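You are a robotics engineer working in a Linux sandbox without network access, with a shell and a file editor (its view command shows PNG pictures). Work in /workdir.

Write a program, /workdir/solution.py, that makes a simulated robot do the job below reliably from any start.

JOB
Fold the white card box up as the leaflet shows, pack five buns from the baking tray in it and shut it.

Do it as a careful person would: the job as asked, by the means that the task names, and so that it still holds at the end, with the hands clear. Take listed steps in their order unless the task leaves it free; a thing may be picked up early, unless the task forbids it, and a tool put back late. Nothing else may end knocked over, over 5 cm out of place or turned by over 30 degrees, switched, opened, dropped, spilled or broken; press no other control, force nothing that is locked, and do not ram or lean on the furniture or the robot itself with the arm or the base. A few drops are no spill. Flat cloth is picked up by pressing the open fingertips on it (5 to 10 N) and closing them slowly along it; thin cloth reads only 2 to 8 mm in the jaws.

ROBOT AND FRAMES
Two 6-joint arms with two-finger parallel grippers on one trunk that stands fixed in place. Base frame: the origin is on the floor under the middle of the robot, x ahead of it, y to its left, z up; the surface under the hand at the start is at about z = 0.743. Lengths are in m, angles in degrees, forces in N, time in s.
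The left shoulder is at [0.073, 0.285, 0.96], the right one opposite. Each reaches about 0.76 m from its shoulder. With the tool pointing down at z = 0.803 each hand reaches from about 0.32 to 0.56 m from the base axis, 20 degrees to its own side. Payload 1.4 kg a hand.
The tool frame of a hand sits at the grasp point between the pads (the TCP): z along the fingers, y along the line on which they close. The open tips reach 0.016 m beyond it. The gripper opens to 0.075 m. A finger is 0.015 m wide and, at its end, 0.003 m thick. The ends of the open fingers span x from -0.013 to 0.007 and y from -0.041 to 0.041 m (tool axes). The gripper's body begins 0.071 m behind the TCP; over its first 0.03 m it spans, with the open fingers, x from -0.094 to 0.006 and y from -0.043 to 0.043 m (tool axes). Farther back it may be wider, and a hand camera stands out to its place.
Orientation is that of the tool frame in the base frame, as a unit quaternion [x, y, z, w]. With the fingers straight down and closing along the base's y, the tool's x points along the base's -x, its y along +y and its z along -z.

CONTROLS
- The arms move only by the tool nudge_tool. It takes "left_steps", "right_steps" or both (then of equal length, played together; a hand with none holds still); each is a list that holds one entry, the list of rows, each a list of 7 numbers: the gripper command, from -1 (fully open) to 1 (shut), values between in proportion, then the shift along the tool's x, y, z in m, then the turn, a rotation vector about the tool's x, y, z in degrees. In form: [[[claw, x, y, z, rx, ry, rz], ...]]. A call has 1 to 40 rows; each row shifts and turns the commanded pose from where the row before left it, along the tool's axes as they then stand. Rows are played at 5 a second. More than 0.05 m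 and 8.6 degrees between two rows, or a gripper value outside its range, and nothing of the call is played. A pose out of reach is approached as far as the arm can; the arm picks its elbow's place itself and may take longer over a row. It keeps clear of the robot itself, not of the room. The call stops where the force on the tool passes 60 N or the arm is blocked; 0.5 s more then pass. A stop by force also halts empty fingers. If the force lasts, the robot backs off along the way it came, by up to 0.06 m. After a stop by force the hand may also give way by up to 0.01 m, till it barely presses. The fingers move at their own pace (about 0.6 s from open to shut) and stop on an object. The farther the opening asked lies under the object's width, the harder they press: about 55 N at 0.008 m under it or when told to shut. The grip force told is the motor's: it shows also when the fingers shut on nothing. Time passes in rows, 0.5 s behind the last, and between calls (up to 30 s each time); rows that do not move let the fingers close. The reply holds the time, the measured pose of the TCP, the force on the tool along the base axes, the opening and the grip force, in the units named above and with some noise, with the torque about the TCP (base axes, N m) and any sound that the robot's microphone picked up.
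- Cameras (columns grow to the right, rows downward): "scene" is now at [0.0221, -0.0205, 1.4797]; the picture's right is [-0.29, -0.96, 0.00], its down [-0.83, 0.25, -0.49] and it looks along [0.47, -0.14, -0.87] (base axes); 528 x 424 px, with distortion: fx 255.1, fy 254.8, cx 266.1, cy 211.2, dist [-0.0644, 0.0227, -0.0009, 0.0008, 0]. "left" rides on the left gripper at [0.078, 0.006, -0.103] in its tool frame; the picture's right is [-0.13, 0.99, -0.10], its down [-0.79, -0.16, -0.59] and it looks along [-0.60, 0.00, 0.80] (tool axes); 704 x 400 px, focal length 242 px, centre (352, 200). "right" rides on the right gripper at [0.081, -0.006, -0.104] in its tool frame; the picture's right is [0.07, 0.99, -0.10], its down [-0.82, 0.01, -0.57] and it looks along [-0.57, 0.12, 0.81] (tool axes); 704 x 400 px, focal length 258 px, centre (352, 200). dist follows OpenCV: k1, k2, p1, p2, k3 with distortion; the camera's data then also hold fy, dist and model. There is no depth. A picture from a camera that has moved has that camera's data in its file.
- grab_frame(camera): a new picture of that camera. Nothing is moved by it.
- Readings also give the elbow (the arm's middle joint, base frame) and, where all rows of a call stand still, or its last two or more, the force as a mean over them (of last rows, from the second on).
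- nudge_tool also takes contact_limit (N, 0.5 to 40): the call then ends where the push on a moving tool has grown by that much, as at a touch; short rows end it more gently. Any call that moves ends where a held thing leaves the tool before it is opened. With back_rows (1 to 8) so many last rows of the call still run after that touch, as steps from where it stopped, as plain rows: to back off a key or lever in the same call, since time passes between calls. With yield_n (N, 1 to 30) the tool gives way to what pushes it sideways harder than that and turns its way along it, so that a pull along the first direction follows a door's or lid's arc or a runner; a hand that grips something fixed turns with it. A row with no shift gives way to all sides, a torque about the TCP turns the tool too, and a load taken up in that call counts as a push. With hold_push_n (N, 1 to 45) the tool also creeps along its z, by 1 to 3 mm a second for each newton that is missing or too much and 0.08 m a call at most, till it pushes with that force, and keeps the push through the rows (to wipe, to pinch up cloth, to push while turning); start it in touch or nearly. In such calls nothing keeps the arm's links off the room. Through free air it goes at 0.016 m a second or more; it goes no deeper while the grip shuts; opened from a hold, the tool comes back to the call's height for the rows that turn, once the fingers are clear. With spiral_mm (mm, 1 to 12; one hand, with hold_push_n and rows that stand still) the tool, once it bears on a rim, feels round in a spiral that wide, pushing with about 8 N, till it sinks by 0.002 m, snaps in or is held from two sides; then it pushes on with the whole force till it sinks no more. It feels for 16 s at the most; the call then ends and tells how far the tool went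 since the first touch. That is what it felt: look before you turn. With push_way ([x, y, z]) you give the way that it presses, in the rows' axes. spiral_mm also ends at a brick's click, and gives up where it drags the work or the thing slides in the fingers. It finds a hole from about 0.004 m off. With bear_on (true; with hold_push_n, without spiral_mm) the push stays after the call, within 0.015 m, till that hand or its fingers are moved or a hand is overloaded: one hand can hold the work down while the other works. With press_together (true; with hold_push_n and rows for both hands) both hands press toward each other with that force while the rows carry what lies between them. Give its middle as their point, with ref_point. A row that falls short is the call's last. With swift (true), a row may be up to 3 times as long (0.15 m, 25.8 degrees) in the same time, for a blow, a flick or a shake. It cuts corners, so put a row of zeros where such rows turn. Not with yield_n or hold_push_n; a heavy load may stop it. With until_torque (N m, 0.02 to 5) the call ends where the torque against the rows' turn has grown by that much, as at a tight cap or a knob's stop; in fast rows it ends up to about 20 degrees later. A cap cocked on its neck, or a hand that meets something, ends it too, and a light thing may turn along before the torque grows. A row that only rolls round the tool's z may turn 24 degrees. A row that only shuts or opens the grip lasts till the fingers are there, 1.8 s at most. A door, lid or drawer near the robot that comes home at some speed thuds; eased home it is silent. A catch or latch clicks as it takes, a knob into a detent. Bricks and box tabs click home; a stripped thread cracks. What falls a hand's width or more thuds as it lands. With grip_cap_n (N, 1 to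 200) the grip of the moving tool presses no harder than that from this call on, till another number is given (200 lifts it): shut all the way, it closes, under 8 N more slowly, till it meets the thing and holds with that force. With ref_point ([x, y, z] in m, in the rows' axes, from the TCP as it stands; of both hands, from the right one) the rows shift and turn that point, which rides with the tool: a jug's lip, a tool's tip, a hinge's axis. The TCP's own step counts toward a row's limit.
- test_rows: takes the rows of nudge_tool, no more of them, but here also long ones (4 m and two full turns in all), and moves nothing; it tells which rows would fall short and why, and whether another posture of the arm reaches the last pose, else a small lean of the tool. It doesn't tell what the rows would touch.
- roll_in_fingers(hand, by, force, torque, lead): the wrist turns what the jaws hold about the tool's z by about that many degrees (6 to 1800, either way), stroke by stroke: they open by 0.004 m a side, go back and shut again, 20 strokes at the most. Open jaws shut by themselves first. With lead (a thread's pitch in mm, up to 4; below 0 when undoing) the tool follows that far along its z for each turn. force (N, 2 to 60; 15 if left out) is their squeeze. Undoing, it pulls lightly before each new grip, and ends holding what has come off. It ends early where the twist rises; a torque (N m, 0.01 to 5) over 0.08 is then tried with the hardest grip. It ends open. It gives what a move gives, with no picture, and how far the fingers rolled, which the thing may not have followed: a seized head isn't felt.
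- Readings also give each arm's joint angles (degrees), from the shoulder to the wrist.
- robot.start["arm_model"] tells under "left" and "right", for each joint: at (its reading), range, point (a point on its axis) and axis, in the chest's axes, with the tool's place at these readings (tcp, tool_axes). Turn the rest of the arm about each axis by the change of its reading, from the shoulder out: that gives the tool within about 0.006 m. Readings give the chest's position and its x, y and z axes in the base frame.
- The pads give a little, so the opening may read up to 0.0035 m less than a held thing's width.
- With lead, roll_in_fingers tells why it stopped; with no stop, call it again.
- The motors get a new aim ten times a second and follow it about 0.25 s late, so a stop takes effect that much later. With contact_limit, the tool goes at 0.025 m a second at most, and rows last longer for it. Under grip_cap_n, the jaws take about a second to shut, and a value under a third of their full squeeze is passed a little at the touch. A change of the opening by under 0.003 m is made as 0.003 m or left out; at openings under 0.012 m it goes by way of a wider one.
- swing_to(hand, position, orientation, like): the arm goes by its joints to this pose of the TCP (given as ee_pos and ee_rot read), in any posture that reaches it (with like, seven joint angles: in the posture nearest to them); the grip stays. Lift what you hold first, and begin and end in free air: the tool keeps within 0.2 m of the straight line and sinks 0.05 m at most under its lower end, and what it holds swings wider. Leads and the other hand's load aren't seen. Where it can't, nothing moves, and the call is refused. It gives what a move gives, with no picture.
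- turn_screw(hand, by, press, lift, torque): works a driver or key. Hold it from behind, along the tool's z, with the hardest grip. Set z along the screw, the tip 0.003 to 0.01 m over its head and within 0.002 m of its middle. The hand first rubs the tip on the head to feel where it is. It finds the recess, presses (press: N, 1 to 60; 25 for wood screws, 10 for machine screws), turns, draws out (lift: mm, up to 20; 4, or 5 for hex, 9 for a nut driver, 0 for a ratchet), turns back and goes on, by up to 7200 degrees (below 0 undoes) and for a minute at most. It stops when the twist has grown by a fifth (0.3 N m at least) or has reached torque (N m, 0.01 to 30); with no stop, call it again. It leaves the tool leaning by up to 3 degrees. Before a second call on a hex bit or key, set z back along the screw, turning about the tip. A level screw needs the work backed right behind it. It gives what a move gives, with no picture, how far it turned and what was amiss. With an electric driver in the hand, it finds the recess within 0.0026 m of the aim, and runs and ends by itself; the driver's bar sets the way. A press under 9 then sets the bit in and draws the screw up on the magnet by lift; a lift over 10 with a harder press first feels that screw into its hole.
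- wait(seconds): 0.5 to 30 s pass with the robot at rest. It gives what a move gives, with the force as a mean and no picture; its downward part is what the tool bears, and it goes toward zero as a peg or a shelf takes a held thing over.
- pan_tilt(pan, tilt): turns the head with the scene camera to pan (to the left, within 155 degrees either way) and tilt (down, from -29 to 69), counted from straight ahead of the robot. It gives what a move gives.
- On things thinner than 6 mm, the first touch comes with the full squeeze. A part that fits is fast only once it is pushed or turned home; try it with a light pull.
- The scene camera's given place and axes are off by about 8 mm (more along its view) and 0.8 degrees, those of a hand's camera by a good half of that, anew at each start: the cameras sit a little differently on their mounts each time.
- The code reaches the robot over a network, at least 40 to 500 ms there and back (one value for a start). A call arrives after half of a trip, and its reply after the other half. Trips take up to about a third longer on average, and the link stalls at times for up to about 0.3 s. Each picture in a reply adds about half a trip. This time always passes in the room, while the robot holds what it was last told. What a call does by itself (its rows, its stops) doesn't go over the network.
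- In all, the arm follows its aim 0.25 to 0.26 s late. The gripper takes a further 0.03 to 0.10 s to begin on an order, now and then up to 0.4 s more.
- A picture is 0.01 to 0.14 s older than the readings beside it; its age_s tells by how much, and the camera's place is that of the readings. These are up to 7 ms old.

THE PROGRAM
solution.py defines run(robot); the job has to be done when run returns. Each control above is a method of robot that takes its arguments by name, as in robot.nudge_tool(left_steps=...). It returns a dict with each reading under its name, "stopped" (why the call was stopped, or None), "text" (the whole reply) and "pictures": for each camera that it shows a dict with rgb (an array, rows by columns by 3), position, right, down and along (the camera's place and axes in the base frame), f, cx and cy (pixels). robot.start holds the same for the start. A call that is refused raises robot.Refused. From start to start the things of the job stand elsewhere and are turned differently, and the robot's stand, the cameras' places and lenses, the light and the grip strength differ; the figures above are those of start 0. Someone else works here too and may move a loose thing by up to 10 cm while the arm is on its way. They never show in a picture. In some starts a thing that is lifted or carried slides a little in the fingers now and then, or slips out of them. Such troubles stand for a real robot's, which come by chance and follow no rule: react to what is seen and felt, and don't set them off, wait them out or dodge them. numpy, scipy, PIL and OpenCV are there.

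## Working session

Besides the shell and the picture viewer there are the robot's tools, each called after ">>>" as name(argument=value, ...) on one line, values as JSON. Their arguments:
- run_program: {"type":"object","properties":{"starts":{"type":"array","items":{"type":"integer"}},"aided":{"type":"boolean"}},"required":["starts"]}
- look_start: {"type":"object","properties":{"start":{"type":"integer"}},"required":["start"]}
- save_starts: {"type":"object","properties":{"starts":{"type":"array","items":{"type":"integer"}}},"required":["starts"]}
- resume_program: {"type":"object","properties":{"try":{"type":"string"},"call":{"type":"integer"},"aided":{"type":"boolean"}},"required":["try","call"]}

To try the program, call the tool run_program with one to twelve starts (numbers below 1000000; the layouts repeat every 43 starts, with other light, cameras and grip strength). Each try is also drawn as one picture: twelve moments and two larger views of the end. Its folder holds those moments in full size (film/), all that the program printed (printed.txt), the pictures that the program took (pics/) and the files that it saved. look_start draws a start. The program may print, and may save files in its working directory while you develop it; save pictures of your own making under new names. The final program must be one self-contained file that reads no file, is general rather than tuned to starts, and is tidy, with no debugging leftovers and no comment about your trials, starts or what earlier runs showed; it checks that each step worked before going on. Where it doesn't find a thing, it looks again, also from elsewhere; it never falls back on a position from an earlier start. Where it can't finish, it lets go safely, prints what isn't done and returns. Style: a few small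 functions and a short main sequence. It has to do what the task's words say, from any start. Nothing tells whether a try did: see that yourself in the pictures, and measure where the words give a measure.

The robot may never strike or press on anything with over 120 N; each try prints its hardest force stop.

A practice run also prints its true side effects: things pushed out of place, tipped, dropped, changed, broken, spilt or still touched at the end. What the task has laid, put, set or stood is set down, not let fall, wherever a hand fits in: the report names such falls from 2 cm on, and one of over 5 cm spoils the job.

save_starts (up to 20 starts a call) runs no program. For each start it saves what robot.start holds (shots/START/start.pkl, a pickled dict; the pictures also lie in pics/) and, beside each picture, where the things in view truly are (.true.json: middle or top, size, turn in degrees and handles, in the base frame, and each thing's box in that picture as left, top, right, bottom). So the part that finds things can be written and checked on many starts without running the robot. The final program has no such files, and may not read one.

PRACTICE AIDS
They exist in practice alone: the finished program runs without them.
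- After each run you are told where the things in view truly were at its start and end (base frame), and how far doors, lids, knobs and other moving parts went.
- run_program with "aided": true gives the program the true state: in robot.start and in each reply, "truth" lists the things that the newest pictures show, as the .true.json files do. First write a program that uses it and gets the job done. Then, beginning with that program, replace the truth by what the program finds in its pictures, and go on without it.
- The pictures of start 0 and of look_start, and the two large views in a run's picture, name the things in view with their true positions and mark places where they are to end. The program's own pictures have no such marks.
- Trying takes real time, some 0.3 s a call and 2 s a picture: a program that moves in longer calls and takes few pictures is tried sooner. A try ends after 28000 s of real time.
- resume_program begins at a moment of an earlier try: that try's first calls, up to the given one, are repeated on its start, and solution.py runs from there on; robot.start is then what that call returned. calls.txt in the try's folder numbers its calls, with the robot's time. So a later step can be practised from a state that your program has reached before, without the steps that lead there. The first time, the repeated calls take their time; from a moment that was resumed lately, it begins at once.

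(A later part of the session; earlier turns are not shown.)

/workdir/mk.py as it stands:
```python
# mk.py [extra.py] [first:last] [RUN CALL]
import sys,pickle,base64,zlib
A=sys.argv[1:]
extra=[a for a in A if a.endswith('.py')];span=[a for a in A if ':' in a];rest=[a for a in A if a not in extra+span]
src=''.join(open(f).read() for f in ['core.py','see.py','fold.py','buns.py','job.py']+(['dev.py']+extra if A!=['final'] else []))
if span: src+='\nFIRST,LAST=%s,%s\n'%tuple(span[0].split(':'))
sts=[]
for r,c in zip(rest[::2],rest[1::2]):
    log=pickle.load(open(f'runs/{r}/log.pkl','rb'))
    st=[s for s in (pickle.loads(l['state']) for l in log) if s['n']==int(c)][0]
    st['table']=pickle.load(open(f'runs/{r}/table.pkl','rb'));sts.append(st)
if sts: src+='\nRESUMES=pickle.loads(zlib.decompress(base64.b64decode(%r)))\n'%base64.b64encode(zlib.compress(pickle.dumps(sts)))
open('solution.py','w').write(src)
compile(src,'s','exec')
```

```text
truly, at the start (base frame, m): white card box middle [0.538, 0.15, 0.745], turned 36.0 degrees; bun middle [0.583, -0.141, 0.76], turned 67.0 degrees; white card box inside top [0.537, 0.151, 0.747], turned 36.0 degrees; bun middle [0.672, -0.111, 0.76], turned -2.0 degrees; bun middle [0.481, -0.098, 0.76], turned -98.0 degrees; bun middle [0.652, -0.204, 0.76], turned 14.0 degrees; bun middle [0.48, -0.166, 0.76], turned 115.0 degrees; white card box left back ear middle [0.373, 0.179, 0.745], turned to 0.0 degrees (shut 90.0, open 0.0); white card box left lid wing middle [0.31, 0.281, 0.745], turned to 0.0 degrees (shut 90.0, open 0.0); white card box left side middle [0.444, 0.081, 0.745], turned to 0.0 degrees (shut 90.0, open 0.0); white card box back wall middle [0.466, 0.248, 0.745], turned to -0.0 degrees (shut 90.0, open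 0.0); white card box lid middle [0.398, 0.341, 0.745], turned to -0.0 degrees (shut 90.0, open 0.0); white card box left front ear middle [0.516, -0.017, 0.745], turned to -0.0 degrees (shut 90.0, open 0.0); white card box lid flap middle [0.332, 0.431, 0.745], turned to -0.0 degrees (shut 90.0, open 0.0); white card box front wall middle [0.609, 0.052, 0.745], turned to -0.0 degrees (shut 90.0, open 0.0)
truly, at the end (base frame, m): white card box middle [0.538, 0.15, 0.745], turned 36.0 degrees; bun middle [0.57, -0.234, 0.76], turned 118.0 degrees; white card box inside top [0.537, 0.151, 0.747], turned 36.0 degrees; bun middle [0.513, -0.23, 0.76], turned -120.0 degrees; bun middle [0.627, -0.237, 0.76], turned 52.0 degrees; bun middle [0.711, -0.195, 0.76], turned 6.0 degrees; bun middle [0.69, -0.263, 0.76], turned 17.0 degrees; white card box lid flap middle [0.332, 0.431, 0.745], turned to -0.0 degrees (shut 90.0, open 0.0); white card box lid middle [0.398, 0.341, 0.745], turned to -0.0 degrees (shut 90.0, open 0.0); white card box left lid wing middle [0.31, 0.281, 0.745], turned to 0.0 degrees (shut 90.0, open 0.0); white card box right lid wing middle [0.481, 0.407, 0.745], turned to 0.0 degrees (shut 90.0, open 0.0); white card box back wall middle [0.466, 0.248, 0.745], turned to -0.0 degrees (shut 90.0, open 0.0); white card box left back ear middle [0.373, 0.179, 0.745], turned to 0.0 degrees (shut 90.0, open 0.0)
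truly, parts that move: white card box left back ear turns from 90 (shut) to 0 (open) degrees: 0 at the start, 0 to 0 on the way, 0 at the end; white card box left lid wing turns from 90 (shut) to 0 (open) degrees: 0 at the start, 0 to 0 on the way, 0 at the end; white card box left side turns from 90 (shut) to 0 (open) degrees: 0 at the start, 0 to 0 on the way, 0 at the end; white card box back wall turns from 90 (shut) to 0 (open) degrees: -0 at the start, -0 to -0 on the way, -0 at the end; white card box lid turns from 90 (shut) to 0 (open) degrees: -0 at the start, -0 to -0 on the way, -0 at the end; white card box left front ear turns from 90 (shut) to 0 (open) degrees: -0 at the start, -0 to -0 on the way, -0 at the end; white card box lid flap turns from 90 (shut) to 0 (open) degrees: -0 at the start, -0 to -0 on the way, -0 at the end; white card box front wall turns from 90 (shut) to 0 (open) degrees: -0 at the start, -0 to -0 on the way, -0 at the end

start 78: the program ran to its end; ended at 2031 s after 1600 calls; force stops 0; side effects: concha broken; concha broken; concha broken; concha broken; bun tray was pushed out of place; picture: runs/110_start78/film.png
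truly, at the start (base frame, m): white card box middle [0.476, 0.144, 0.743], turned -10.0 degrees; bun middle [0.498, -0.304, 0.758], turned -15.0 degrees; white card box inside top [0.477, 0.146, 0.744], turned -10.0 degrees; bun middle [0.654, -0.202, 0.758], turned 157.0 degrees; bun middle [0.536, -0.195, 0.758], turned -74.0 degrees; bun middle [0.464, -0.238, 0.758], turned -139.0 degrees; bun middle [0.606, -0.141, 0.758], turned 14.0 degrees; white card box left front ear middle [0.34, 0.044, 0.743], turned to -0.0 degrees (shut 90.0, open 0.0); white card box left side middle [0.362, 0.165, 0.743], turned to 0.0 degrees (shut 90.0, open 0.0); white card box front wall middle [0.455, 0.025, 0.743], turned to -0.0 degrees (shut 90.0, open 0.0); white card box wall top middle [0.45, -0.003, 0.743], turned to -0.0 degrees (shut 90.0, open 0.0); white card box inner wall middle [0.445, -0.03, 0.743], turned to 0.0 degrees (shut 90.0, open 0.0); white card box left back ear middle [0.384, 0.283, 0.743], turned to 0.0 degrees (shut 90.0, open 0.0); white card box right front ear middle [0.569, 0.003, 0.743], turned to -0.0 degrees (shut 90.0, open 0.0); white card box back wall middle [0.498, 0.263, 0.743], turned to -0.0 degrees (shut 90.0, open 0.0); white card box right side middle [0.591, 0.124, 0.743], turned to 0.0 degrees (shut 90.0, open 0.0)
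truly, at the end (base frame, m): white card box middle [0.476, 0.144, 0.743], turned -10.0 degrees; bun middle [0.56, -0.314, 0.758], turned -166.0 degrees; white card box inside top [0.477, 0.146, 0.744], turned -10.0 degrees; bun middle [0.607, -0.33, 0.758], turned -52.0 degrees; bun middle [0.654, -0.282, 0.758], turned 27.0 degrees; bun middle [0.514, -0.33, 0.758], turned -25.0 degrees; bun middle [0.701, -0.248, 0.758], turned 169.0 degrees; white card box left lid wing middle [0.414, 0.4, 0.743], turned to 0.0 degrees (shut 90.0, open 0.0); white card box left back ear middle [0.384, 0.283, 0.743], turned to 0.0 degrees (shut 90.0, open 0.0); white card box lid flap middle [0.538, 0.487, 0.743], turned to 0.0 degrees (shut 90.0, open 0.0); white card box lid middle [0.518, 0.378, 0.743], turned to 0.0 degrees (shut 90.0, open 0.0); white card box back wall middle [0.498, 0.263, 0.743], turned to -0.0 degrees (shut 90.0, open 0.0); white card box left side middle [0.362, 0.165, 0.743], turned to 0.0 degrees (shut 90.0, open 0.0)
truly, parts that move: white card box left front ear turns from 90 (shut) to 0 (open) degrees: -0 at the start, -0 to -0 on the way, -0 at the end; white card box left side turns from 90 (shut) to 0 (open) degrees: 0 at the start, 0 to 0 on the way, 0 at the end; white card box front wall turns from 90 (shut) to 0 (open) degrees: -0 at the start, -0 to -0 on the way, -0 at the end; white card box wall top turns from 90 (shut) to 0 (open) degrees: -0 at the start, -0 to -0 on the way, -0 at the end; white card box inner wall turns from 90 (shut) to 0 (open) degrees: 0 at the start, 0 to 0 on the way, 0 at the end; white card box left back ear turns from 90 (shut) to 0 (open) degrees: 0 at the start, 0 to 0 on the way, 0 at the end; white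 card box right front ear turns from 90 (shut) to 0 (open) degrees: -0 at the start, -0 to -0 on the way, -0 at the end; white card box back wall turns from 90 (shut) to 0 (open) degrees: -0 at the start, -0 to -0 on the way, -0 at the end

start 99: the program ran to its end; ended at 1664 s after 1038 calls; force stops 0; side effects: concha broken; bun tray was pushed out of place; picture: runs/110_start99/film.png
truly, at the start (base frame, m): white card box middle [0.37, 0.163, 0.739], turned -11.0 degrees; bun middle [0.341, -0.181, 0.756], turned 89.0 degrees; white card box inside top [0.37, 0.165, 0.741], turned -11.0 degrees; bun middle [0.499, -0.116, 0.756], turned -33.0 degrees; bun middle [0.341, -0.257, 0.756], turned -26.0 degrees; bun middle [0.419, -0.216, 0.756], turned -32.0 degrees; bun middle [0.504, -0.203, 0.756], turned 133.0 degrees; baking tray middle [0.42, -0.19, 0.743], turned 107.0 degrees; white card box left front ear middle [0.232, 0.065, 0.739], turned to -0.0 degrees (shut 90.0, open 0.0); white card box front wall middle [0.346, 0.044, 0.739], turned to -0.0 degrees (shut 90.0, open 0.0); white card box wall top middle [0.341, 0.017, 0.739], turned to -0.0 degrees (shut 90.0, open 0.0); white card box inner wall middle [0.336, -0.01, 0.739], turned to 0.0 degrees (shut 90.0, open 0.0); white card box left side middle [0.256, 0.185, 0.739], turned to 0.0 degrees (shut 90.0, open 0.0); white card box right front ear middle [0.46, 0.021, 0.739], turned to -0.0 degrees (shut 90.0, open 0.0); white card box right side middle [0.484, 0.141, 0.739], turned to 0.0 degrees (shut 90.0, open 0.0); white card box left back ear middle [0.279, 0.304, 0.739], turned to 0.0 degrees (shut 90.0, open 0.0)
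truly, at the end (base frame, m): white card box middle [0.37, 0.163, 0.739], turned -11.0 degrees; bun middle [0.374, -0.283, 0.756], turned -23.0 degrees; white card box inside top [0.37, 0.165, 0.741], turned -11.0 degrees; bun middle [0.339, -0.243, 0.756], turned 98.0 degrees; bun middle [0.419, -0.244, 0.756], turned -46.0 degrees; bun middle [0.498, -0.254, 0.756], turned 139.0 degrees; bun middle [0.484, -0.194, 0.756], turned -24.0 degrees; white card box left lid wing middle [0.312, 0.42, 0.739], turned to 0.0 degrees (shut 90.0, open 0.0); white card box lid flap middle [0.437, 0.505, 0.739], turned to 0.0 degrees (shut 90.0, open 0.0); white card box lid middle [0.415, 0.396, 0.739], turned to 0.0 degrees (shut 90.0, open 0.0); white card box left back ear middle [0.279, 0.304, 0.739], turned to 0.0 degrees (shut 90.0, open 0.0); white card box back wall middle [0.393, 0.282, 0.739], turned to -0.0 degrees (shut 90.0, open 0.0); white card box right lid wing middle [0.52, 0.379, 0.739], turned to 0.0 degrees (shut 90.0, open 0.0); baking tray middle [0.425, -0.241, 0.743], turned 105.0 degrees; white card box left side middle [0.256, 0.185, 0.739], turned to 0.0 degrees (shut 90.0, open 0.0); white card box right back ear middle [0.507, 0.259, 0.739], turned to 0.0 degrees (shut 90.0, open 0.0)
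truly, parts that move: white card box left front ear turns from 90 (shut) to 0 (open) degrees: -0 at the start, -0 to -0 on the way, -0 at the end; white card box front wall turns from 90 (shut) to 0 (open) degrees: -0 at the start, -0 to -0 on the way, -0 at the end; white card box wall top turns from 90 (shut) to 0 (open) degrees: -0 at the start, -0 to -0 on the way, -0 at the end; white card box inner wall turns from 90 (shut) to 0 (open) degrees: 0 at the start, 0 to 0 on the way, 0 at the end; white card box left side turns from 90 (shut) to 0 (open) degrees: 0 at the start, 0 to 0 on the way, 0 at the end; white card box right front ear turns from 90 (shut) to 0 (open) degrees: -0 at the start, -0 to -0 on the way, -0 at the end; white card box right side turns from 90 (shut) to 0 (open) degrees: 0 at the start, 0 to 0 on the way, 0 at the end; white card box left back ear turns from 90 (shut) to 0 (open) degrees: 0 at the start, 0 to 0 on the way, 0 at the end
```

```bash
cd /workdir && cat > g81.py <<'E'
import glob,re,sys,numpy as np
n=0
for f in sorted(glob.glob(f'runs/{sys.argv[1]}*/notes.txt')):
    L=[l.strip() for l in open(f) if l.startswith('@@')]
    size=float(re.findall(r'[\d.]+',L[0])[0])*1000
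    rows=[(a,b) for a,b in zip(L,L[1:]) if a.startswith('@@ ') and b.startswith('@@stages')]
    n+=len(rows)
    W=[];out=[]
    for a,b in rows:
        v=[tuple(map(float,x.split('/'))) for x in re.findall(r'[\d.]+/[\d.]+',b+' '+a)]
        st=[tuple(map(float,x.split('/'))) for x in re.findall(r'[\d.]+/[\d.]+',b)]
        W.append(size-st[-1][0])
        if max(g for w,g in v)>5.5 or 'LOST' in a or size-min(w for w,g in v)>10.5: out.append('   '+b[9:]+' || '+' '.join(a.split()[5:]))
    print(f[9:-10],size,len(rows),np.round(np.percentile(W,[0,25,50,75,95,100]),1),'errs',sum(l.startswith('@@err') for l in L),'odd',len(out))
    print(*out[:5],sep='\n')
print(n)
E
python3 g81.py 110; grep -h '@@err' runs/110*/notes.txt | cut -d' ' -f4- | sort | uniq -c
```

```text
start107 51.0 3 [5.9 6.2 6.6 7.2 7.7 7.8] errs 87 odd 0

start108 47.0 21 [ 3.4 10.7 11.4 12.  12.7 12.7] errs 69 odd 20
   0 16 49.8/0.0 46.9/0.0 43.9/0.1 38.0/0.1 35.0/1.0 || 29.0/4.8 29.0/5.0
   1 7 48.5/0.1 45.5/0.2 42.2/0.2 39.3/0.1 36.6/0.7 || 33.0/1.1 33.0/1.1
   1 8 50.2/0.0 45.9/0.1 41.9/0.0 38.9/0.0 35.0/0.3 || 30.7/2.7 30.7/1.9
   1 9 50.8/0.0 44.9/0.0 41.9/0.0 38.9/0.0 36.0/0.1 || 33.3/0.7 33.3/0.8
   1 10 49.2/0.1 46.2/0.3 42.2/0.8 38.3/0.7 34.7/0.5 || 30.4/1.7 30.4/2.4
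start110 48.0 29 [ 0.6  6.3 11.7 12.6 13.2 13.2] errs 61 odd 18
   1 14 48.3/0.1 47.4/2.4 || 34.2/2.6 30.0/17.7
   1 16 48.0/0.2 45.0/0.2 42.0/0.2 39.0/0.1 36.6/1.9 || 36.6/2.3 36.6/2.2
   1 17 49.5/0.1 46.5/0.1 43.5/0.1 40.5/0.0 34.8/2.1 || 34.8/2.7 34.8/2.4
   3 3 50.4/0.0 46.2/0.1 42.3/0.0 39.3/0.1 35.4/0.8 || 30.9/3.6 30.9/2.7
   3 4 51.0/0.1 45.0/0.0 42.0/0.1 39.0/0.1 36.0/0.8 || 32.1/5.5 LOST 15.3/0.0 stopped in row 4 (right ha
start111 48.0 11 [ 0.8  1.8  2.3  3.2  7.8 11.3] errs 62 odd 1
   2 14 50.8/0.0 44.6/0.1 43.6/0.0 37.8/1.6 36.7/2.5 || 36.7/3.1 36.7/2.5
start125 53.0 14 [-13.3   1.2   2.3   5.5  14.3  16.4] errs 76 odd 5
   0 1 53.4/2.1 || 48.0/3.7 47.4/12.6
   0 9 66.3/2.0 || 48.6/8.4 47.4/1.7
   4 4 51.3/0.1 47.1/0.0 41.4/1.7 39.9/1.9 39.9/1.7 || 39.9/2.0 39.6/0.8
   4 5 48.3/0.1 45.3/0.5 41.7/1.8 41.7/1.3 || 41.7/2.6 41.4/0.6
   4 6 50.4/0.2 47.4/0.0 41.7/0.7 40.2/1.8 36.6/2.7 || 36.6/3.3 36.3/3.1
start46 52.0 4 [ 3.4  3.9 10.  16.1 16.3 16.3] errs 75 odd 2
   2 16 50.7/0.1 46.6/0.0 42.8/0.1 38.8/0.0 35.7/0.1 || 29.9/2.5 29.9/1.6
   3 16 48.6/0.0 45.6/0.1 42.5/0.5 38.8/0.2 36.0/0.8 || 32.0/3.2 32.0/3.3
start49 51.0 18 [10.2 14.8 15.4 16.3 16.4 16.8] errs 72 odd 17
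   2 5 51.0/0.1 44.9/0.0 41.9/0.2 38.1/1.1 36.1/2.1 || 36.1/1.8 36.0/1.4
   2 8 51.0/0.1 45.1/0.1 42.1/0.2 38.2/0.8 35.7/0.3 || 36.0/1.1 36.0/1.3
   2 9 50.5/0.0 47.5/0.1 41.5/0.1 38.5/0.1 35.7/1.3 || 35.6/1.0 35.6/1.1
   2 10 48.2/0.1 45.2/0.0 41.3/0.1 38.2/0.1 36.4/0.6 || 31.6/3.6 31.7/4.5
   2 15 51.0/0.1 45.2/0.0 42.2/0.0 39.2/0.0 36.4/0.9 || 32.0/2.9 32.0/3.2
start53 53.0 15 [0.6 2.  2.3 2.5 2.7 2.7] errs 75 odd 0

start63 49.0 3 [12.6 12.6 12.6 13.3 13.9 14. ] errs 87 odd 3
   2 6 50.7/0.0 44.5/0.0 41.5/0.1 38.8/1.2 36.4/2.5 || 36.0/2.2 36.0/2.2
   2 10 50.7/0.1 44.9/0.1 41.8/0.0 38.8/0.8 36.4/1.3 || 36.4/1.5 36.4/1.8
   2 16 50.7/0.2 44.9/0.1 41.8/0.1 37.7/0.0 35.0/0.7 || 35.0/1.0 35.0/0.8
start71 53.0 2 [2.7 3.6 4.5 5.3 6.  6.2] errs 72 odd 0

start78 48.0 6 [ 7.  10.1 11.1 12.7 13.  13. ] errs 84 odd 3
   0 5 50.5/0.1 47.5/0.0 41.4/0.5 40.7/0.0 35.0/0.0 || 0.0/26.0 0.0/25.9
   2 17 50.9/0.2 47.1/0.0 42.9/0.1 39.9/0.5 36.1/0.9 || 36.5/1.4 36.5/1.4
   4 17 48.3/0.0 47.5/0.1 41.4/0.1 40.7/0.1 35.0/0.9 || 35.0/1.1 35.0/0.5
start99 54.0 7 [2.8 3.1 3.1 3.4 3.7 3.8] errs 83 odd 0

133
      2 a bun is not where it was
      1 the right arm can't reach its work
    900 the right arm lost its hold
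```

```bash
cd /workdir && cp old/r107/buns.py buns.py && python3 mk.py final && cmp solution.py old/r107/solution.py && echo same
```

```text
same
```

>>> run_program(starts=[129,130,131,132,133,134,135,136,137,138,139,140])

```text
start 129: the program ran to its end; ended at 1766 s after 1308 calls; force stops 0; side effects: none; picture: runs/111_start129/film.png
truly, at the start (base frame, m): white card box middle [0.449, 0.038, 0.744], turned -4.0 degrees; bun middle [0.418, -0.237, 0.759], turned -158.0 degrees; white card box inside top [0.449, 0.04, 0.746], turned -4.0 degrees; bun middle [0.327, -0.416, 0.759], turned 102.0 degrees; bun middle [0.479, -0.295, 0.759], turned 156.0 degrees; bun middle [0.349, -0.343, 0.759], turned -112.0 degrees; bun middle [0.258, -0.351, 0.759], turned -38.0 degrees; white card box left side middle [0.333, 0.046, 0.744], turned to 0.0 degrees (shut 90.0, open 0.0); white card box left front ear middle [0.326, -0.077, 0.744], turned to -0.0 degrees (shut 90.0, open 0.0); white card box front wall middle [0.442, -0.083, 0.744], turned to -0.0 degrees (shut 90.0, open 0.0); white card box left back ear middle [0.341, 0.166, 0.744], turned to 0.0 degrees (shut 90.0, open 0.0); white card box wall top middle [0.44, -0.11, 0.744], turned to -0.0 degrees (shut 90.0, open 0.0); white card box inner wall middle [0.438, -0.138, 0.744], turned to 0.0 degrees (shut 90.0, open 0.0); baking tray middle [0.371, -0.322, 0.748], turned 125.0 degrees; white card box back wall middle [0.457, 0.159, 0.744], turned to -0.0 degrees (shut 90.0, open 0.0); white card box right side middle [0.565, 0.031, 0.744], turned to 0.0 degrees (shut 90.0, open 0.0)
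truly, at the end (base frame, m): white card box middle [0.394, 0.134, 0.744], turned -13.0 degrees; bun middle [0.454, 0.186, 0.758], turned -10.0 degrees; white card box inside top [0.394, 0.136, 0.746], turned -13.0 degrees; bun middle [0.38, 0.196, 0.758], turned -172.0 degrees; baking tray middle [0.371, -0.322, 0.748], turned 125.0 degrees; white card box left back ear middle [0.352, 0.239, 0.769], turned to 89.4 degrees (shut 90.0, open 0.0); white card box back wall middle [0.416, 0.229, 0.769], turned to 87.7 degrees (shut 90.0, open 0.0); white card box left lid wing middle [0.311, 0.158, 0.771], turned to 92.6 degrees (shut 90.0, open 0.0); white card box left side middle [0.305, 0.155, 0.769], turned to 89.6 degrees (shut 90.0, open 0.0); white card box right back ear middle [0.477, 0.21, 0.769], turned to 89.4 degrees (shut 90.0, open 0.0); white card box lid middle [0.395, 0.141, 0.79], turned to 94.3 degrees (shut 90.0, open 0.0)
truly, parts that move: white card box left side turns from 90 (shut) to 0 (open) degrees: 0 at the start, 0 to 140.8 on the way, 89.6 at the end; white card box left front ear turns from 90 (shut) to 0 (open) degrees: -0 at the start, -13 to 141.2 on the way, 89.6 at the end; white card box front wall turns from 90 (shut) to 0 (open) degrees: -0 at the start, -3.3 to 90.6 on the way, 89.5 at the end; white card box left back ear turns from 90 (shut) to 0 (open) degrees: 0 at the start, -13 to 152.4 on the way, 89.4 at the end; white card box wall top turns from 90 (shut) to 0 (open) degrees: -0 at the start, -0.1 to 81.1 on the way, 78.8 at the end; white card box inner wall turns from 90 (shut) to 0 (open) degrees: 0 at the start, 0 to 138.7 on the way, 100.2 at the end; white card box back wall turns from 90 (shut) to 0 (open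) degrees: -0 at the start, -0.5 to 90.5 on the way, 87.7 at the end; white card box right side turns from 90 (shut) to 0 (open) degrees: 0 at the start, 0 to 140.9 on the way, 89.6 at the end

start 130: the program ran to its end; ended at 1560 s after 1287 calls; force stops 0; side effects: none; picture: runs/111_start130/film.png
truly, at the start (base frame, m): white card box middle [0.439, 0.219, 0.732], turned -8.0 degrees; bun middle [0.488, -0.108, 0.747], turned -149.0 degrees; white card box inside top [0.439, 0.22, 0.733], turned -8.0 degrees; bun middle [0.412, -0.198, 0.747], turned 94.0 degrees; bun middle [0.374, -0.275, 0.747], turned 2.0 degrees; bun middle [0.393, -0.111, 0.747], turned 147.0 degrees; bun middle [0.442, -0.285, 0.747], turned 88.0 degrees; white card box left front ear middle [0.308, 0.113, 0.732], turned to -0.0 degrees (shut 90.0, open 0.0); white card box left side middle [0.324, 0.234, 0.732], turned to 0.0 degrees (shut 90.0, open 0.0); white card box front wall middle [0.423, 0.098, 0.732], turned to -0.0 degrees (shut 90.0, open 0.0); white card box wall top middle [0.42, 0.071, 0.732], turned to -0.0 degrees (shut 90.0, open 0.0); white card box inner wall middle [0.416, 0.044, 0.732], turned to 0.0 degrees (shut 90.0, open 0.0); white card box left back ear middle [0.34, 0.354, 0.732], turned to 0.0 degrees (shut 90.0, open 0.0); white card box right front ear middle [0.538, 0.082, 0.732], turned to -0.0 degrees (shut 90.0, open 0.0); white card box back wall middle [0.455, 0.339, 0.732], turned to -0.0 degrees (shut 90.0, open 0.0); white card box right side middle [0.554, 0.203, 0.732], turned to 0.0 degrees (shut 90.0, open 0.0)
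truly, at the end (base frame, m): white card box middle [0.388, 0.136, 0.732], turned -10.0 degrees; bun middle [0.439, 0.184, 0.746], turned -46.0 degrees; white card box inside top [0.388, 0.138, 0.733], turned -10.0 degrees; bun middle [0.365, 0.2, 0.746], turned 64.0 degrees; bun middle [0.42, 0.091, 0.746], turned -159.0 degrees; bun middle [0.343, 0.104, 0.746], turned -67.0 degrees; white card box left back ear middle [0.341, 0.24, 0.757], turned to 89.4 degrees (shut 90.0, open 0.0); white card box back wall middle [0.405, 0.232, 0.757], turned to 87.9 degrees (shut 90.0, open 0.0); white card box left lid wing middle [0.304, 0.156, 0.758], turned to 94.3 degrees (shut 90.0, open 0.0); white card box left side middle [0.298, 0.153, 0.757], turned to 89.6 degrees (shut 90.0, open 0.0); white card box right back ear middle [0.468, 0.217, 0.757], turned to 89.4 degrees (shut 90.0, open 0.0); white card box lid middle [0.389, 0.143, 0.778], turned to 94.2 degrees (shut 90.0, open 0.0)
truly, parts that move: white card box left front ear turns from 90 (shut) to 0 (open) degrees: -0 at the start, -28.6 to 141.9 on the way, 89.6 at the end; white card box left side turns from 90 (shut) to 0 (open) degrees: 0 at the start, 0 to 147.2 on the way, 89.6 at the end; white card box front wall turns from 90 (shut) to 0 (open) degrees: -0 at the start, -2.7 to 90.6 on the way, 89.5 at the end; white card box wall top turns from 90 (shut) to 0 (open) degrees: -0 at the start, -0.1 to 82.7 on the way, 80.2 at the end; white card box inner wall turns from 90 (shut) to 0 (open) degrees: 0 at the start, 0 to 143.6 on the way, 98.9 at the end; white card box left back ear turns from 90 (shut) to 0 (open) degrees: 0 at the start, -28.6 to 151.3 on the way, 89.4 at the end; white card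 box right front ear turns from 90 (shut) to 0 (open) degrees: -0 at the start, -18.7 to 140.1 on the way, 89.6 at the end; white card box back wall turns from 90 (shut) to 0 (open) degrees: -0 at the start, -0.9 to 90.5 on the way, 87.9 at the end

start 131: the program ran to its end; ended at 1588 s after 1287 calls; force stops 0; side effects: concha broken; picture: runs/111_start131/film.png
truly, at the start (base frame, m): white card box middle [0.338, 0.261, 0.738], turned 18.0 degrees; bun middle [0.283, -0.158, 0.752], turned -118.0 degrees; white card box inside top [0.338, 0.263, 0.739], turned 18.0 degrees; bun middle [0.338, -0.207, 0.752], turned 149.0 degrees; bun middle [0.46, -0.077, 0.752], turned 33.0 degrees; bun middle [0.383, -0.115, 0.752], turned -21.0 degrees; bun middle [0.409, -0.028, 0.752], turned -152.0 degrees; baking tray middle [0.378, -0.099, 0.741], turned 137.0 degrees; white card box left front ear middle [0.265, 0.11, 0.738], turned to -0.0 degrees (shut 90.0, open 0.0); white card box left side middle [0.228, 0.226, 0.738], turned to 0.0 degrees (shut 90.0, open 0.0); white card box front wall middle [0.375, 0.146, 0.738], turned to -0.0 degrees (shut 90.0, open 0.0); white card box wall top middle [0.383, 0.119, 0.738], turned to -0.0 degrees (shut 90.0, open 0.0); white card box inner wall middle [0.392, 0.093, 0.738], turned to 0.0 degrees (shut 90.0, open 0.0); white card box left back ear middle [0.191, 0.342, 0.738], turned to 0.0 degrees (shut 90.0, open 0.0); white card box right front ear middle [0.486, 0.18, 0.738], turned to -0.0 degrees (shut 90.0, open 0.0); white card box right side middle [0.449, 0.297, 0.738], turned to 0.0 degrees (shut 90.0, open 0.0)
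truly, at the end (base frame, m): white card box middle [0.385, 0.181, 0.738], turned -9.0 degrees; bun middle [0.436, 0.236, 0.752], turned 90.0 degrees; white card box inside top [0.385, 0.182, 0.739], turned -9.0 degrees; bun middle [0.362, 0.248, 0.752], turned 83.0 degrees; bun middle [0.388, 0.187, 0.752], turned 17.0 degrees; bun middle [0.417, 0.141, 0.752], turned -58.0 degrees; bun middle [0.343, 0.152, 0.752], turned 86.0 degrees; white card box left back ear middle [0.337, 0.283, 0.762], turned to 90.7 degrees (shut 90.0, open 0.0); white card box back wall middle [0.401, 0.277, 0.762], turned to 88.5 degrees (shut 90.0, open 0.0); white card box left lid wing middle [0.299, 0.199, 0.764], turned to 87.9 degrees (shut 90.0, open 0.0); white card box left side middle [0.295, 0.196, 0.762], turned to 89.5 degrees (shut 90.0, open 0.0); white card box right back ear middle [0.464, 0.262, 0.762], turned to 90.7 degrees (shut 90.0, open 0.0); white card box lid middle [0.386, 0.187, 0.783], turned to 93.6 degrees (shut 90.0, open 0.0)
truly, parts that move: white card box left front ear turns from 90 (shut) to 0 (open) degrees: -0 at the start, -17 to 140.1 on the way, 89.6 at the end; white card box left side turns from 90 (shut) to 0 (open) degrees: 0 at the start, 0 to 142.3 on the way, 89.5 at the end; white card box front wall turns from 90 (shut) to 0 (open) degrees: -0 at the start, -2.6 to 90.6 on the way, 89.4 at the end; white card box wall top turns from 90 (shut) to 0 (open) degrees: -0 at the start, -0.1 to 86.7 on the way, 84.9 at the end; white card box inner wall turns from 90 (shut) to 0 (open) degrees: 0 at the start, 0 to 142.6 on the way, 94.2 at the end; white card box left back ear turns from 90 (shut) to 0 (open) degrees: 0 at the start, -17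 to 151.6 on the way, 90.7 at the end; white card box right front ear turns from 90 (shut) to 0 (open) degrees: -0 at the start, -21.5 to 140.7 on the way, 89.6 at the end; white card box right side turns from 90 (shut) to 0 (open) degrees: 0 at the start, 0 to 143.9 on the way, 89.5 at the end

start 132: the program ran to its end; ended at 1640 s after 1378 calls; force stops 1, the hardest at 60 N; side effects: none; picture: runs/111_start132/film.png
truly, at the start (base frame, m): white card box middle [0.416, 0.175, 0.737], turned -8.0 degrees; bun middle [0.55, -0.149, 0.752], turned -165.0 degrees; white card box inside top [0.416, 0.177, 0.739], turned -8.0 degrees; bun middle [0.525, -0.237, 0.752], turned -57.0 degrees; bun middle [0.385, -0.113, 0.752], turned 35.0 degrees; bun middle [0.375, -0.187, 0.752], turned -66.0 degrees; bun middle [0.455, -0.175, 0.752], turned -95.0 degrees; white card box left front ear middle [0.284, 0.071, 0.737], turned to -0.0 degrees (shut 90.0, open 0.0); white card box left side middle [0.301, 0.192, 0.737], turned to 0.0 degrees (shut 90.0, open 0.0); white card box front wall middle [0.399, 0.055, 0.737], turned to -0.0 degrees (shut 90.0, open 0.0); white card box wall top middle [0.395, 0.028, 0.737], turned to -0.0 degrees (shut 90.0, open 0.0); white card box inner wall middle [0.391, 0.001, 0.737], turned to 0.0 degrees (shut 90.0, open 0.0); baking tray middle [0.468, -0.169, 0.741], turned 68.0 degrees; white card box right front ear middle [0.514, 0.038, 0.737], turned to -0.0 degrees (shut 90.0, open 0.0); white card box left back ear middle [0.318, 0.311, 0.737], turned to 0.0 degrees (shut 90.0, open 0.0); white card box right side middle [0.531, 0.159, 0.737], turned to 0.0 degrees (shut 90.0, open 0.0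)
truly, at the end (base frame, m): white card box middle [0.391, 0.136, 0.737], turned -9.0 degrees; bun middle [0.44, 0.193, 0.751], turned -146.0 degrees; white card box inside top [0.391, 0.138, 0.739], turned -9.0 degrees; bun middle [0.368, 0.205, 0.751], turned -9.0 degrees; white card box left back ear middle [0.342, 0.238, 0.762], turned to 89.4 degrees (shut 90.0, open 0.0); white card box back wall middle [0.406, 0.232, 0.762], turned to 87.7 degrees (shut 90.0, open 0.0); white card box left lid wing middle [0.305, 0.154, 0.763], turned to 90.4 degrees (shut 90.0, open 0.0); white card box left side middle [0.3, 0.15, 0.762], turned to 89.6 degrees (shut 90.0, open 0.0); white card box right back ear middle [0.468, 0.218, 0.762], turned to 89.4 degrees (shut 90.0, open 0.0); white card box lid middle [0.392, 0.143, 0.783], turned to 94.4 degrees (shut 90.0, open 0.0)
truly, parts that move: white card box left front ear turns from 90 (shut) to 0 (open) degrees: -0 at the start, -21.4 to 142.7 on the way, 89.6 at the end; white card box left side turns from 90 (shut) to 0 (open) degrees: 0 at the start, 0 to 143.8 on the way, 89.6 at the end; white card box front wall turns from 90 (shut) to 0 (open) degrees: -0 at the start, -2.2 to 90.6 on the way, 89.4 at the end; white card box wall top turns from 90 (shut) to 0 (open) degrees: -0 at the start, -0.1 to 86.2 on the way, 85 at the end; white card box inner wall turns from 90 (shut) to 0 (open) degrees: 0 at the start, 0 to 139 on the way, 94.2 at the end; white card box right front ear turns from 90 (shut) to 0 (open) degrees: -0 at the start, -19.5 to 140.8 on the way, 89.6 at the end; white card box left back ear turns from 90 (shut) to 0 (open) degrees: 0 at the start, -21.4 to 152.4 on the way, 89.4 at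 the end; white card box right side turns from 90 (shut) to 0 (open) degrees: 0 at the start, 0 to 143.2 on the way, 89.6 at the end

start 133: the program ran to its end; ended at 1911 s after 1319 calls; force stops 0; side effects: none; picture: runs/111_start133/film.png
truly, at the start (base frame, m): white card box middle [0.434, 0.125, 0.733], turned 23.0 degrees; bun middle [0.519, -0.35, 0.749], turned -138.0 degrees; white card box inside top [0.434, 0.126, 0.735], turned 23.0 degrees; bun middle [0.446, -0.316, 0.749], turned -80.0 degrees; bun middle [0.384, -0.229, 0.749], turned -73.0 degrees; bun middle [0.44, -0.198, 0.749], turned -140.0 degrees; bun middle [0.467, -0.398, 0.749], turned 145.0 degrees; baking tray middle [0.446, -0.297, 0.737], turned -153.0 degrees; white card box left side middle [0.327, 0.079, 0.733], turned to 0.0 degrees (shut 90.0, open 0.0); white card box left front ear middle [0.376, -0.033, 0.733], turned to -0.0 degrees (shut 90.0, open 0.0); white card box left back ear middle [0.28, 0.19, 0.733], turned to 0.0 degrees (shut 90.0, open 0.0); white card box front wall middle [0.482, 0.013, 0.733], turned to -0.0 degrees (shut 90.0, open 0.0); white card box back wall middle [0.387, 0.236, 0.733], turned to -0.0 degrees (shut 90.0, open 0.0); white card box wall top middle [0.493, -0.013, 0.733], turned to -0.0 degrees (shut 90.0, open 0.0); white card box inner wall middle [0.504, -0.038, 0.733], turned to 0.0 degrees (shut 90.0, open 0.0); white card box left lid wing middle [0.242, 0.304, 0.733], turned to 0.0 degrees (shut 90.0, open 0.0)
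truly, at the end (base frame, m): white card box middle [0.39, 0.133, 0.733], turned -8.0 degrees; bun middle [0.433, 0.189, 0.748], turned -96.0 degrees; white card box inside top [0.39, 0.135, 0.735], turned -8.0 degrees; bun middle [0.364, 0.202, 0.748], turned -93.0 degrees; white card box left back ear middle [0.339, 0.234, 0.758], turned to 89.6 degrees (shut 90.0, open 0.0); baking tray middle [0.446, -0.297, 0.737], turned -153.0 degrees; white card box back wall middle [0.403, 0.229, 0.758], turned to 89.7 degrees (shut 90.0, open 0.0); white card box right back ear middle [0.466, 0.218, 0.758], turned to 89.6 degrees (shut 90.0, open 0.0); white card box left lid wing middle [0.305, 0.147, 0.76], turned to 92.4 degrees (shut 90.0, open 0.0); white card box left side middle [0.299, 0.146, 0.758], turned to 89.4 degrees (shut 90.0, open 0.0); clay flower middle [0.579, 0.697, 0.761], turned -94.0 degrees; white card box lid middle [0.391, 0.139, 0.779], turned to 92.3 degrees (shut 90.0, open 0.0)
truly, parts that move: white card box left side turns from 90 (shut) to 0 (open) degrees: 0 at the start, 0 to 146.4 on the way, 89.4 at the end; white card box left front ear turns from 90 (shut) to 0 (open) degrees: -0 at the start, -27.7 to 140.9 on the way, 89.6 at the end; white card box left back ear turns from 90 (shut) to 0 (open) degrees: 0 at the start, -27.7 to 151.2 on the way, 89.6 at the end; white card box front wall turns from 90 (shut) to 0 (open) degrees: -0 at the start, -3 to 90.6 on the way, 89.5 at the end; white card box back wall turns from 90 (shut) to 0 (open) degrees: -0 at the start, -1.8 to 90.6 on the way, 89.7 at the end; white card box wall top turns from 90 (shut) to 0 (open) degrees: -0 at the start, -0 to 80.9 on the way, 79.3 at the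 end; white card box inner wall turns from 90 (shut) to 0 (open) degrees: 0 at the start, 0 to 143.4 on the way, 99.7 at the end; white card box left lid wing turns from 90 (shut) to 0 (open) degrees: 0 at the start, 0 to 166.6 on the way, 92.4 at the end

start 134: the program ran to its end; ended at 1629 s after 1317 calls; force stops 0; side effects: none; picture: runs/111_start134/film.png
truly, at the start (base frame, m): white card box middle [0.449, 0.182, 0.736], turned -11.0 degrees; bun middle [0.556, -0.263, 0.751], turned 27.0 degrees; white card box inside top [0.449, 0.184, 0.738], turned -11.0 degrees; bun middle [0.488, -0.229, 0.751], turned 160.0 degrees; bun middle [0.401, -0.189, 0.751], turned -146.0 degrees; bun middle [0.505, -0.32, 0.751], turned 109.0 degrees; bun middle [0.468, -0.129, 0.751], turned -154.0 degrees; white card box left front ear middle [0.311, 0.084, 0.736], turned to -0.0 degrees (shut 90.0, open 0.0); white card box front wall middle [0.425, 0.063, 0.736], turned to -0.0 degrees (shut 90.0, open 0.0); white card box left side middle [0.335, 0.205, 0.736], turned to -0.0 degrees (shut 90.0, open 0.0); white card box wall top middle [0.42, 0.036, 0.736], turned to -0.0 degrees (shut 90.0, open 0.0); white card box inner wall middle [0.415, 0.009, 0.736], turned to 0.0 degrees (shut 90.0, open 0.0); white card box right front ear middle [0.539, 0.04, 0.736], turned to -0.0 degrees (shut 90.0, open 0.0); white card box left back ear middle [0.358, 0.323, 0.736], turned to 0.0 degrees (shut 90.0, open 0.0); white card box right side middle [0.563, 0.16, 0.736], turned to 0.0 degrees (shut 90.0, open 0.0); white card box back wall middle [0.472, 0.301, 0.736], turned to -0.0 degrees (shut 90.0, open 0.0)
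truly, at the end (base frame, m): white card box middle [0.434, 0.134, 0.736], turned -8.0 degrees; bun middle [0.479, 0.192, 0.751], turned -169.0 degrees; white card box inside top [0.434, 0.136, 0.738], turned -8.0 degrees; bun middle [0.411, 0.203, 0.751], turned 122.0 degrees; white card box left back ear middle [0.383, 0.235, 0.761], turned to 89.4 degrees (shut 90.0, open 0.0); white card box back wall middle [0.447, 0.23, 0.761], turned to 87.9 degrees (shut 90.0, open 0.0); white card box left lid wing middle [0.349, 0.15, 0.763], turned to 92.3 degrees (shut 90.0, open 0.0); white card box left side middle [0.343, 0.147, 0.761], turned to 89.6 degrees (shut 90.0, open 0.0); baking tray middle [0.483, -0.224, 0.739], turned 39.0 degrees; white card box right back ear middle [0.51, 0.218, 0.761], turned to 89.4 degrees (shut 90.0, open 0.0)
truly, parts that move: white card box left front ear turns from 90 (shut) to 0 (open) degrees: -0 at the start, -25.2 to 142.5 on the way, 89.6 at the end; white card box front wall turns from 90 (shut) to 0 (open) degrees: -0 at the start, -2.9 to 90.6 on the way, 89.5 at the end; white card box left side turns from 90 (shut) to 0 (open) degrees: -0 at the start, -0 to 145.3 on the way, 89.6 at the end; white card box wall top turns from 90 (shut) to 0 (open) degrees: -0 at the start, -0.1 to 83.5 on the way, 81.2 at the end; white card box inner wall turns from 90 (shut) to 0 (open) degrees: 0 at the start, 0 to 143 on the way, 97.8 at the end; white card box right front ear turns from 90 (shut) to 0 (open) degrees: -0 at the start, -15.8 to 141 on the way, 89.6 at the end; white card box left back ear turns from 90 (shut) to 0 (open) degrees: 0 at the start, -25.2 to 151.2 on the way, 89.4 at the end; white card box right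 side turns from 90 (shut) to 0 (open) degrees: 0 at the start, 0 to 141.9 on the way, 89.6 at the end

start 135: the program ran to its end; ended at 1804 s after 1469 calls; force stops 0; side effects: none; picture: runs/111_start135/film.png
truly, at the start (base frame, m): white card box middle [0.484, 0.091, 0.738], turned 15.0 degrees; bun middle [0.4, -0.386, 0.753], turned -109.0 degrees; white card box inside top [0.484, 0.093, 0.739], turned 15.0 degrees; bun middle [0.476, -0.355, 0.753], turned 151.0 degrees; bun middle [0.412, -0.212, 0.753], turned -139.0 degrees; bun middle [0.408, -0.289, 0.753], turned 147.0 degrees; bun middle [0.337, -0.219, 0.753], turned 129.0 degrees; white card box left side middle [0.372, 0.061, 0.738], turned to 0.0 degrees (shut 90.0, open 0.0); white card box left front ear middle [0.404, -0.057, 0.738], turned to -0.0 degrees (shut 90.0, open 0.0); baking tray middle [0.413, -0.283, 0.741], turned -157.0 degrees; white card box left back ear middle [0.341, 0.177, 0.738], turned to 0.0 degrees (shut 90.0, open 0.0); white card box front wall middle [0.516, -0.026, 0.738], turned to -0.0 degrees (shut 90.0, open 0.0); white card box wall top middle [0.523, -0.053, 0.738], turned to -0.0 degrees (shut 90.0, open 0.0); white card box inner wall middle [0.531, -0.079, 0.738], turned to 0.0 degrees (shut 90.0, open 0.0); white card box back wall middle [0.452, 0.208, 0.738], turned to -0.0 degrees (shut 90.0, open 0.0); white card box left lid wing middle [0.319, 0.295, 0.738], turned to 0.0 degrees (shut 90.0, open 0.0)
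truly, at the end (base frame, m): white card box middle [0.388, 0.136, 0.738], turned -7.0 degrees; bun middle [0.43, 0.189, 0.752], turned 102.0 degrees; white card box inside top [0.389, 0.138, 0.739], turned -7.0 degrees; bun middle [0.359, 0.203, 0.752], turned -94.0 degrees; bun middle [0.425, 0.091, 0.752], turned -67.0 degrees; baking tray middle [0.414, -0.282, 0.741], turned -156.0 degrees; white card box right back ear middle [0.463, 0.222, 0.763], turned to 89.5 degrees (shut 90.0, open 0.0); white card box left lid wing middle [0.303, 0.151, 0.764], turned to 91.4 degrees (shut 90.0, open 0.0); white card box left side middle [0.297, 0.147, 0.763], turned to 89.5 degrees (shut 90.0, open 0.0); white card box lid middle [0.389, 0.143, 0.784], turned to 94.1 degrees (shut 90.0, open 0.0)
truly, parts that move: white card box left side turns from 90 (shut) to 0 (open) degrees: 0 at the start, 0 to 143.6 on the way, 89.5 at the end; white card box left front ear turns from 90 (shut) to 0 (open) degrees: -0 at the start, -20.6 to 141 on the way, 89.6 at the end; white card box left back ear turns from 90 (shut) to 0 (open) degrees: 0 at the start, -20.6 to 151.6 on the way, 89.4 at the end; white card box front wall turns from 90 (shut) to 0 (open) degrees: -0 at the start, -1.7 to 90.7 on the way, 89.5 at the end; white card box wall top turns from 90 (shut) to 0 (open) degrees: -0 at the start, -0.1 to 79.9 on the way, 79.3 at the end; white card box inner wall turns from 90 (shut) to 0 (open) degrees: 0 at the start, 0 to 143.2 on the way, 99.7 at the end; white card box back wall turns from 90 (shut) to 0 (open) degrees: -0 at the start, -1.3 to 90.6 on the way, 87.9 at the end; white card box left lid wing turns from 90 (shut) to 0 (open) degrees: 0 at the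 start, 0 to 162.2 on the way, 91.4 at the end

start 136: the program ran to its end; ended at 2126 s after 1364 calls; force stops 0; side effects: none; picture: runs/111_start136/film.png
truly, at the start (base frame, m): white card box middle [0.414, 0.245, 0.733], turned -1.0 degrees; bun middle [0.472, -0.262, 0.748], turned 77.0 degrees; white card box inside top [0.414, 0.247, 0.734], turned -1.0 degrees; bun middle [0.467, -0.172, 0.748], turned -101.0 degrees; bun middle [0.406, -0.224, 0.748], turned 42.0 degrees; bun middle [0.528, -0.089, 0.748], turned -33.0 degrees; bun middle [0.431, -0.04, 0.748], turned 81.0 degrees; white card box left front ear middle [0.296, 0.124, 0.733], turned to -0.0 degrees (shut 90.0, open 0.0); white card box wall top middle [0.412, 0.096, 0.733], turned to -0.0 degrees (shut 90.0, open 0.0); white card box front wall middle [0.412, 0.124, 0.733], turned to -0.0 degrees (shut 90.0, open 0.0); white card box inner wall middle [0.412, 0.068, 0.733], turned to 0.0 degrees (shut 90.0, open 0.0); white card box left side middle [0.297, 0.246, 0.733], turned to 0.0 degrees (shut 90.0, open 0.0); white card box right front ear middle [0.528, 0.121, 0.733], turned to -0.0 degrees (shut 90.0, open 0.0); white card box right side middle [0.53, 0.244, 0.733], turned to 0.0 degrees (shut 90.0, open 0.0); white card box left back ear middle [0.299, 0.367, 0.733], turned to 0.0 degrees (shut 90.0, open 0.0); white card box back wall middle [0.415, 0.366, 0.733], turned to -0.0 degrees (shut 90.0, open 0.0)
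truly, at the end (base frame, m): white card box middle [0.391, 0.128, 0.733], turned -10.0 degrees; bun middle [0.444, 0.184, 0.747], turned 15.0 degrees; white card box inside top [0.391, 0.13, 0.734], turned -10.0 degrees; bun middle [0.373, 0.195, 0.747], turned 72.0 degrees; bun middle [0.42, 0.089, 0.747], turned 134.0 degrees; bun middle [0.348, 0.091, 0.747], turned 45.0 degrees; white card box left back ear middle [0.344, 0.231, 0.757], turned to 89.7 degrees (shut 90.0, open 0.0); white card box back wall middle [0.408, 0.223, 0.757], turned to 90.1 degrees (shut 90.0, open 0.0); white card box left lid wing middle [0.307, 0.146, 0.759], turned to 93.9 degrees (shut 90.0, open 0.0); white card box left side middle [0.301, 0.144, 0.757], turned to 89.9 degrees (shut 90.0, open 0.0); white card box right back ear middle [0.47, 0.209, 0.757], turned to 89.7 degrees (shut 90.0, open 0.0); white card box lid middle [0.391, 0.133, 0.778], turned to 92.0 degrees (shut 90.0, open 0.0)
truly, parts that move: white card box left front ear turns from 90 (shut) to 0 (open) degrees: -0 at the start, -28.5 to 140.9 on the way, 89.6 at the end; white card box wall top turns from 90 (shut) to 0 (open) degrees: -0 at the start, -0.1 to 84.7 on the way, 83.6 at the end; white card box front wall turns from 90 (shut) to 0 (open) degrees: -0 at the start, -7.9 to 90.6 on the way, 89.4 at the end; white card box inner wall turns from 90 (shut) to 0 (open) degrees: 0 at the start, 0 to 137.1 on the way, 95.5 at the end; white card box left side turns from 90 (shut) to 0 (open) degrees: 0 at the start, 0 to 147.2 on the way, 89.9 at the end; white card box right front ear turns from 90 (shut) to 0 (open) degrees: -0 at the start, -15.2 to 141.3 on the way, 89.6 at the end; white card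 box right side turns from 90 (shut) to 0 (open) degrees: 0 at the start, 0 to 141.8 on the way, 89.4 at the end; white card box left back ear turns from 90 (shut) to 0 (open) degrees: 0 at the start, -28.5 to 152.4 on the way, 89.7 at the end

start 137: the program ran to its end; ended at 2837 s after 1912 calls; force stops 0; side effects: none; picture: runs/111_start137/film.png
truly, at the start (base frame, m): white card box middle [0.441, 0.195, 0.743], turned 11.0 degrees; bun middle [0.519, -0.124, 0.759], turned -74.0 degrees; white card box inside top [0.44, 0.196, 0.744], turned 11.0 degrees; bun middle [0.367, -0.158, 0.759], turned 98.0 degrees; bun middle [0.461, -0.17, 0.759], turned 111.0 degrees; bun middle [0.408, -0.231, 0.759], turned -46.0 degrees; bun middle [0.565, -0.178, 0.759], turned 106.0 degrees; white card box left side middle [0.327, 0.173, 0.743], turned to 0.0 degrees (shut 90.0, open 0.0); white card box left front ear middle [0.35, 0.052, 0.743], turned to -0.0 degrees (shut 90.0, open 0.0); baking tray middle [0.467, -0.178, 0.746], turned 107.0 degrees; white card box left back ear middle [0.304, 0.291, 0.743], turned to 0.0 degrees (shut 90.0, open 0.0); white card box front wall middle [0.463, 0.075, 0.743], turned to -0.0 degrees (shut 90.0, open 0.0); white card box wall top middle [0.469, 0.048, 0.743], turned to -0.0 degrees (shut 90.0, open 0.0); white card box inner wall middle [0.474, 0.021, 0.743], turned to 0.0 degrees (shut 90.0, open 0.0); white card box back wall middle [0.418, 0.314, 0.743], turned to -0.0 degrees (shut 90.0, open 0.0); white card box right side middle [0.555, 0.217, 0.743], turned to 0.0 degrees (shut 90.0, open 0.0)
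truly, at the end (base frame, m): white card box middle [0.395, 0.142, 0.743], turned -6.0 degrees; bun middle [0.439, 0.201, 0.758], turned 18.0 degrees; white card box inside top [0.395, 0.144, 0.744], turned -6.0 degrees; bun middle [0.367, 0.211, 0.758], turned -160.0 degrees; bun middle [0.427, 0.098, 0.758], turned 19.0 degrees; white card box left back ear middle [0.342, 0.242, 0.767], turned to 89.4 degrees (shut 90.0, open 0.0); white card box back wall middle [0.406, 0.239, 0.767], turned to 87.7 degrees (shut 90.0, open 0.0); white card box left lid wing middle [0.31, 0.156, 0.769], turned to 92.1 degrees (shut 90.0, open 0.0); white card box right back ear middle [0.469, 0.228, 0.767], turned to 89.4 degrees (shut 90.0, open 0.0); white card box left side middle [0.304, 0.153, 0.767], turned to 89.6 degrees (shut 90.0, open 0.0); white card box lid middle [0.396, 0.149, 0.788], turned to 94.3 degrees (shut 90.0, open 0.0)
truly, parts that move: white card box left side turns from 90 (shut) to 0 (open) degrees: 0 at the start, 0 to 147.2 on the way, 89.6 at the end; white card box left front ear turns from 90 (shut) to 0 (open) degrees: -0 at the start, -28.9 to 141.6 on the way, 89.6 at the end; white card box left back ear turns from 90 (shut) to 0 (open) degrees: 0 at the start, -28.8 to 151.1 on the way, 89.4 at the end; white card box front wall turns from 90 (shut) to 0 (open) degrees: -0 at the start, -2.7 to 90.6 on the way, 89.4 at the end; white card box wall top turns from 90 (shut) to 0 (open) degrees: -0 at the start, -0.1 to 86.6 on the way, 84.7 at the end; white card box inner wall turns from 90 (shut) to 0 (open) degrees: 0 at the start, 0 to 142.8 on the way, 94.4 at the end; white card box back wall turns from 90 (shut) to 0 (open) degrees: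 -0 at the start, -0.3 to 90.5 on the way, 87.7 at the end; white card box right side turns from 90 (shut) to 0 (open) degrees: 0 at the start, 0 to 141.8 on the way, 89.6 at the end
Trying to fold the ears: the left arm has no room for its work.
Trying to fold the ears: the left arm can't reach its work.
Trying to fold the ears: the left arm has no room for its work.
Trying to crease the front: the box did not come along.

start 138: the program ran to its end; ended at 1572 s after 1229 calls; force stops 0; side effects: none; picture: runs/111_start138/film.png
truly, at the start (base frame, m): white card box middle [0.345, 0.06, 0.748], turned 8.0 degrees; bun middle [0.412, -0.223, 0.764], turned 169.0 degrees; white card box inside top [0.345, 0.061, 0.749], turned 8.0 degrees; bun middle [0.418, -0.314, 0.764], turned 125.0 degrees; bun middle [0.236, -0.291, 0.764], turned 11.0 degrees; bun middle [0.312, -0.252, 0.764], turned 65.0 degrees; bun middle [0.248, -0.2, 0.764], turned -1.0 degrees; white card box left side middle [0.23, 0.044, 0.748], turned to 0.0 degrees (shut 90.0, open 0.0); white card box left front ear middle [0.247, -0.077, 0.748], turned to -0.0 degrees (shut 90.0, open 0.0); white card box front wall middle [0.361, -0.06, 0.748], turned to -0.0 degrees (shut 90.0, open 0.0); white card box wall top middle [0.365, -0.088, 0.748], turned to -0.0 degrees (shut 90.0, open 0.0); white card box inner wall middle [0.369, -0.115, 0.748], turned to 0.0 degrees (shut 90.0, open 0.0); white card box left back ear middle [0.215, 0.164, 0.748], turned to 0.0 degrees (shut 90.0, open 0.0); white card box back wall middle [0.33, 0.18, 0.748], turned to -0.0 degrees (shut 90.0, open 0.0); white card box right side middle [0.461, 0.075, 0.748], turned to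 0.0 degrees (shut 90.0, open 0.0); baking tray middle [0.32, -0.26, 0.751], turned 81.0 degrees
truly, at the end (base frame, m): white card box middle [0.396, 0.13, 0.748], turned -6.0 degrees; bun middle [0.434, 0.185, 0.763], turned -43.0 degrees; white card box inside top [0.396, 0.132, 0.749], turned -6.0 degrees; bun middle [0.361, 0.199, 0.763], turned -132.0 degrees; baking tray middle [0.32, -0.259, 0.751], turned 81.0 degrees; white card box left back ear middle [0.342, 0.23, 0.772], turned to 89.4 degrees (shut 90.0, open 0.0); white card box back wall middle [0.406, 0.227, 0.772], turned to 87.9 degrees (shut 90.0, open 0.0); clay flower middle [0.544, 0.691, 0.775], turned -94.0 degrees; white card box right back ear middle [0.469, 0.217, 0.772], turned to 89.4 degrees (shut 90.0, open 0.0); white card box left lid wing middle [0.31, 0.143, 0.774], turned to 90.4 degrees (shut 90.0, open 0.0); white card box left side middle [0.305, 0.14, 0.772], turned to 89.6 degrees (shut 90.0, open 0.0); white card box lid middle [0.397, 0.137, 0.793], turned to 94.1 degrees (shut 90.0, open 0.0); clay flower middle [0.549, 0.75, 0.775], turned -94.0 degrees
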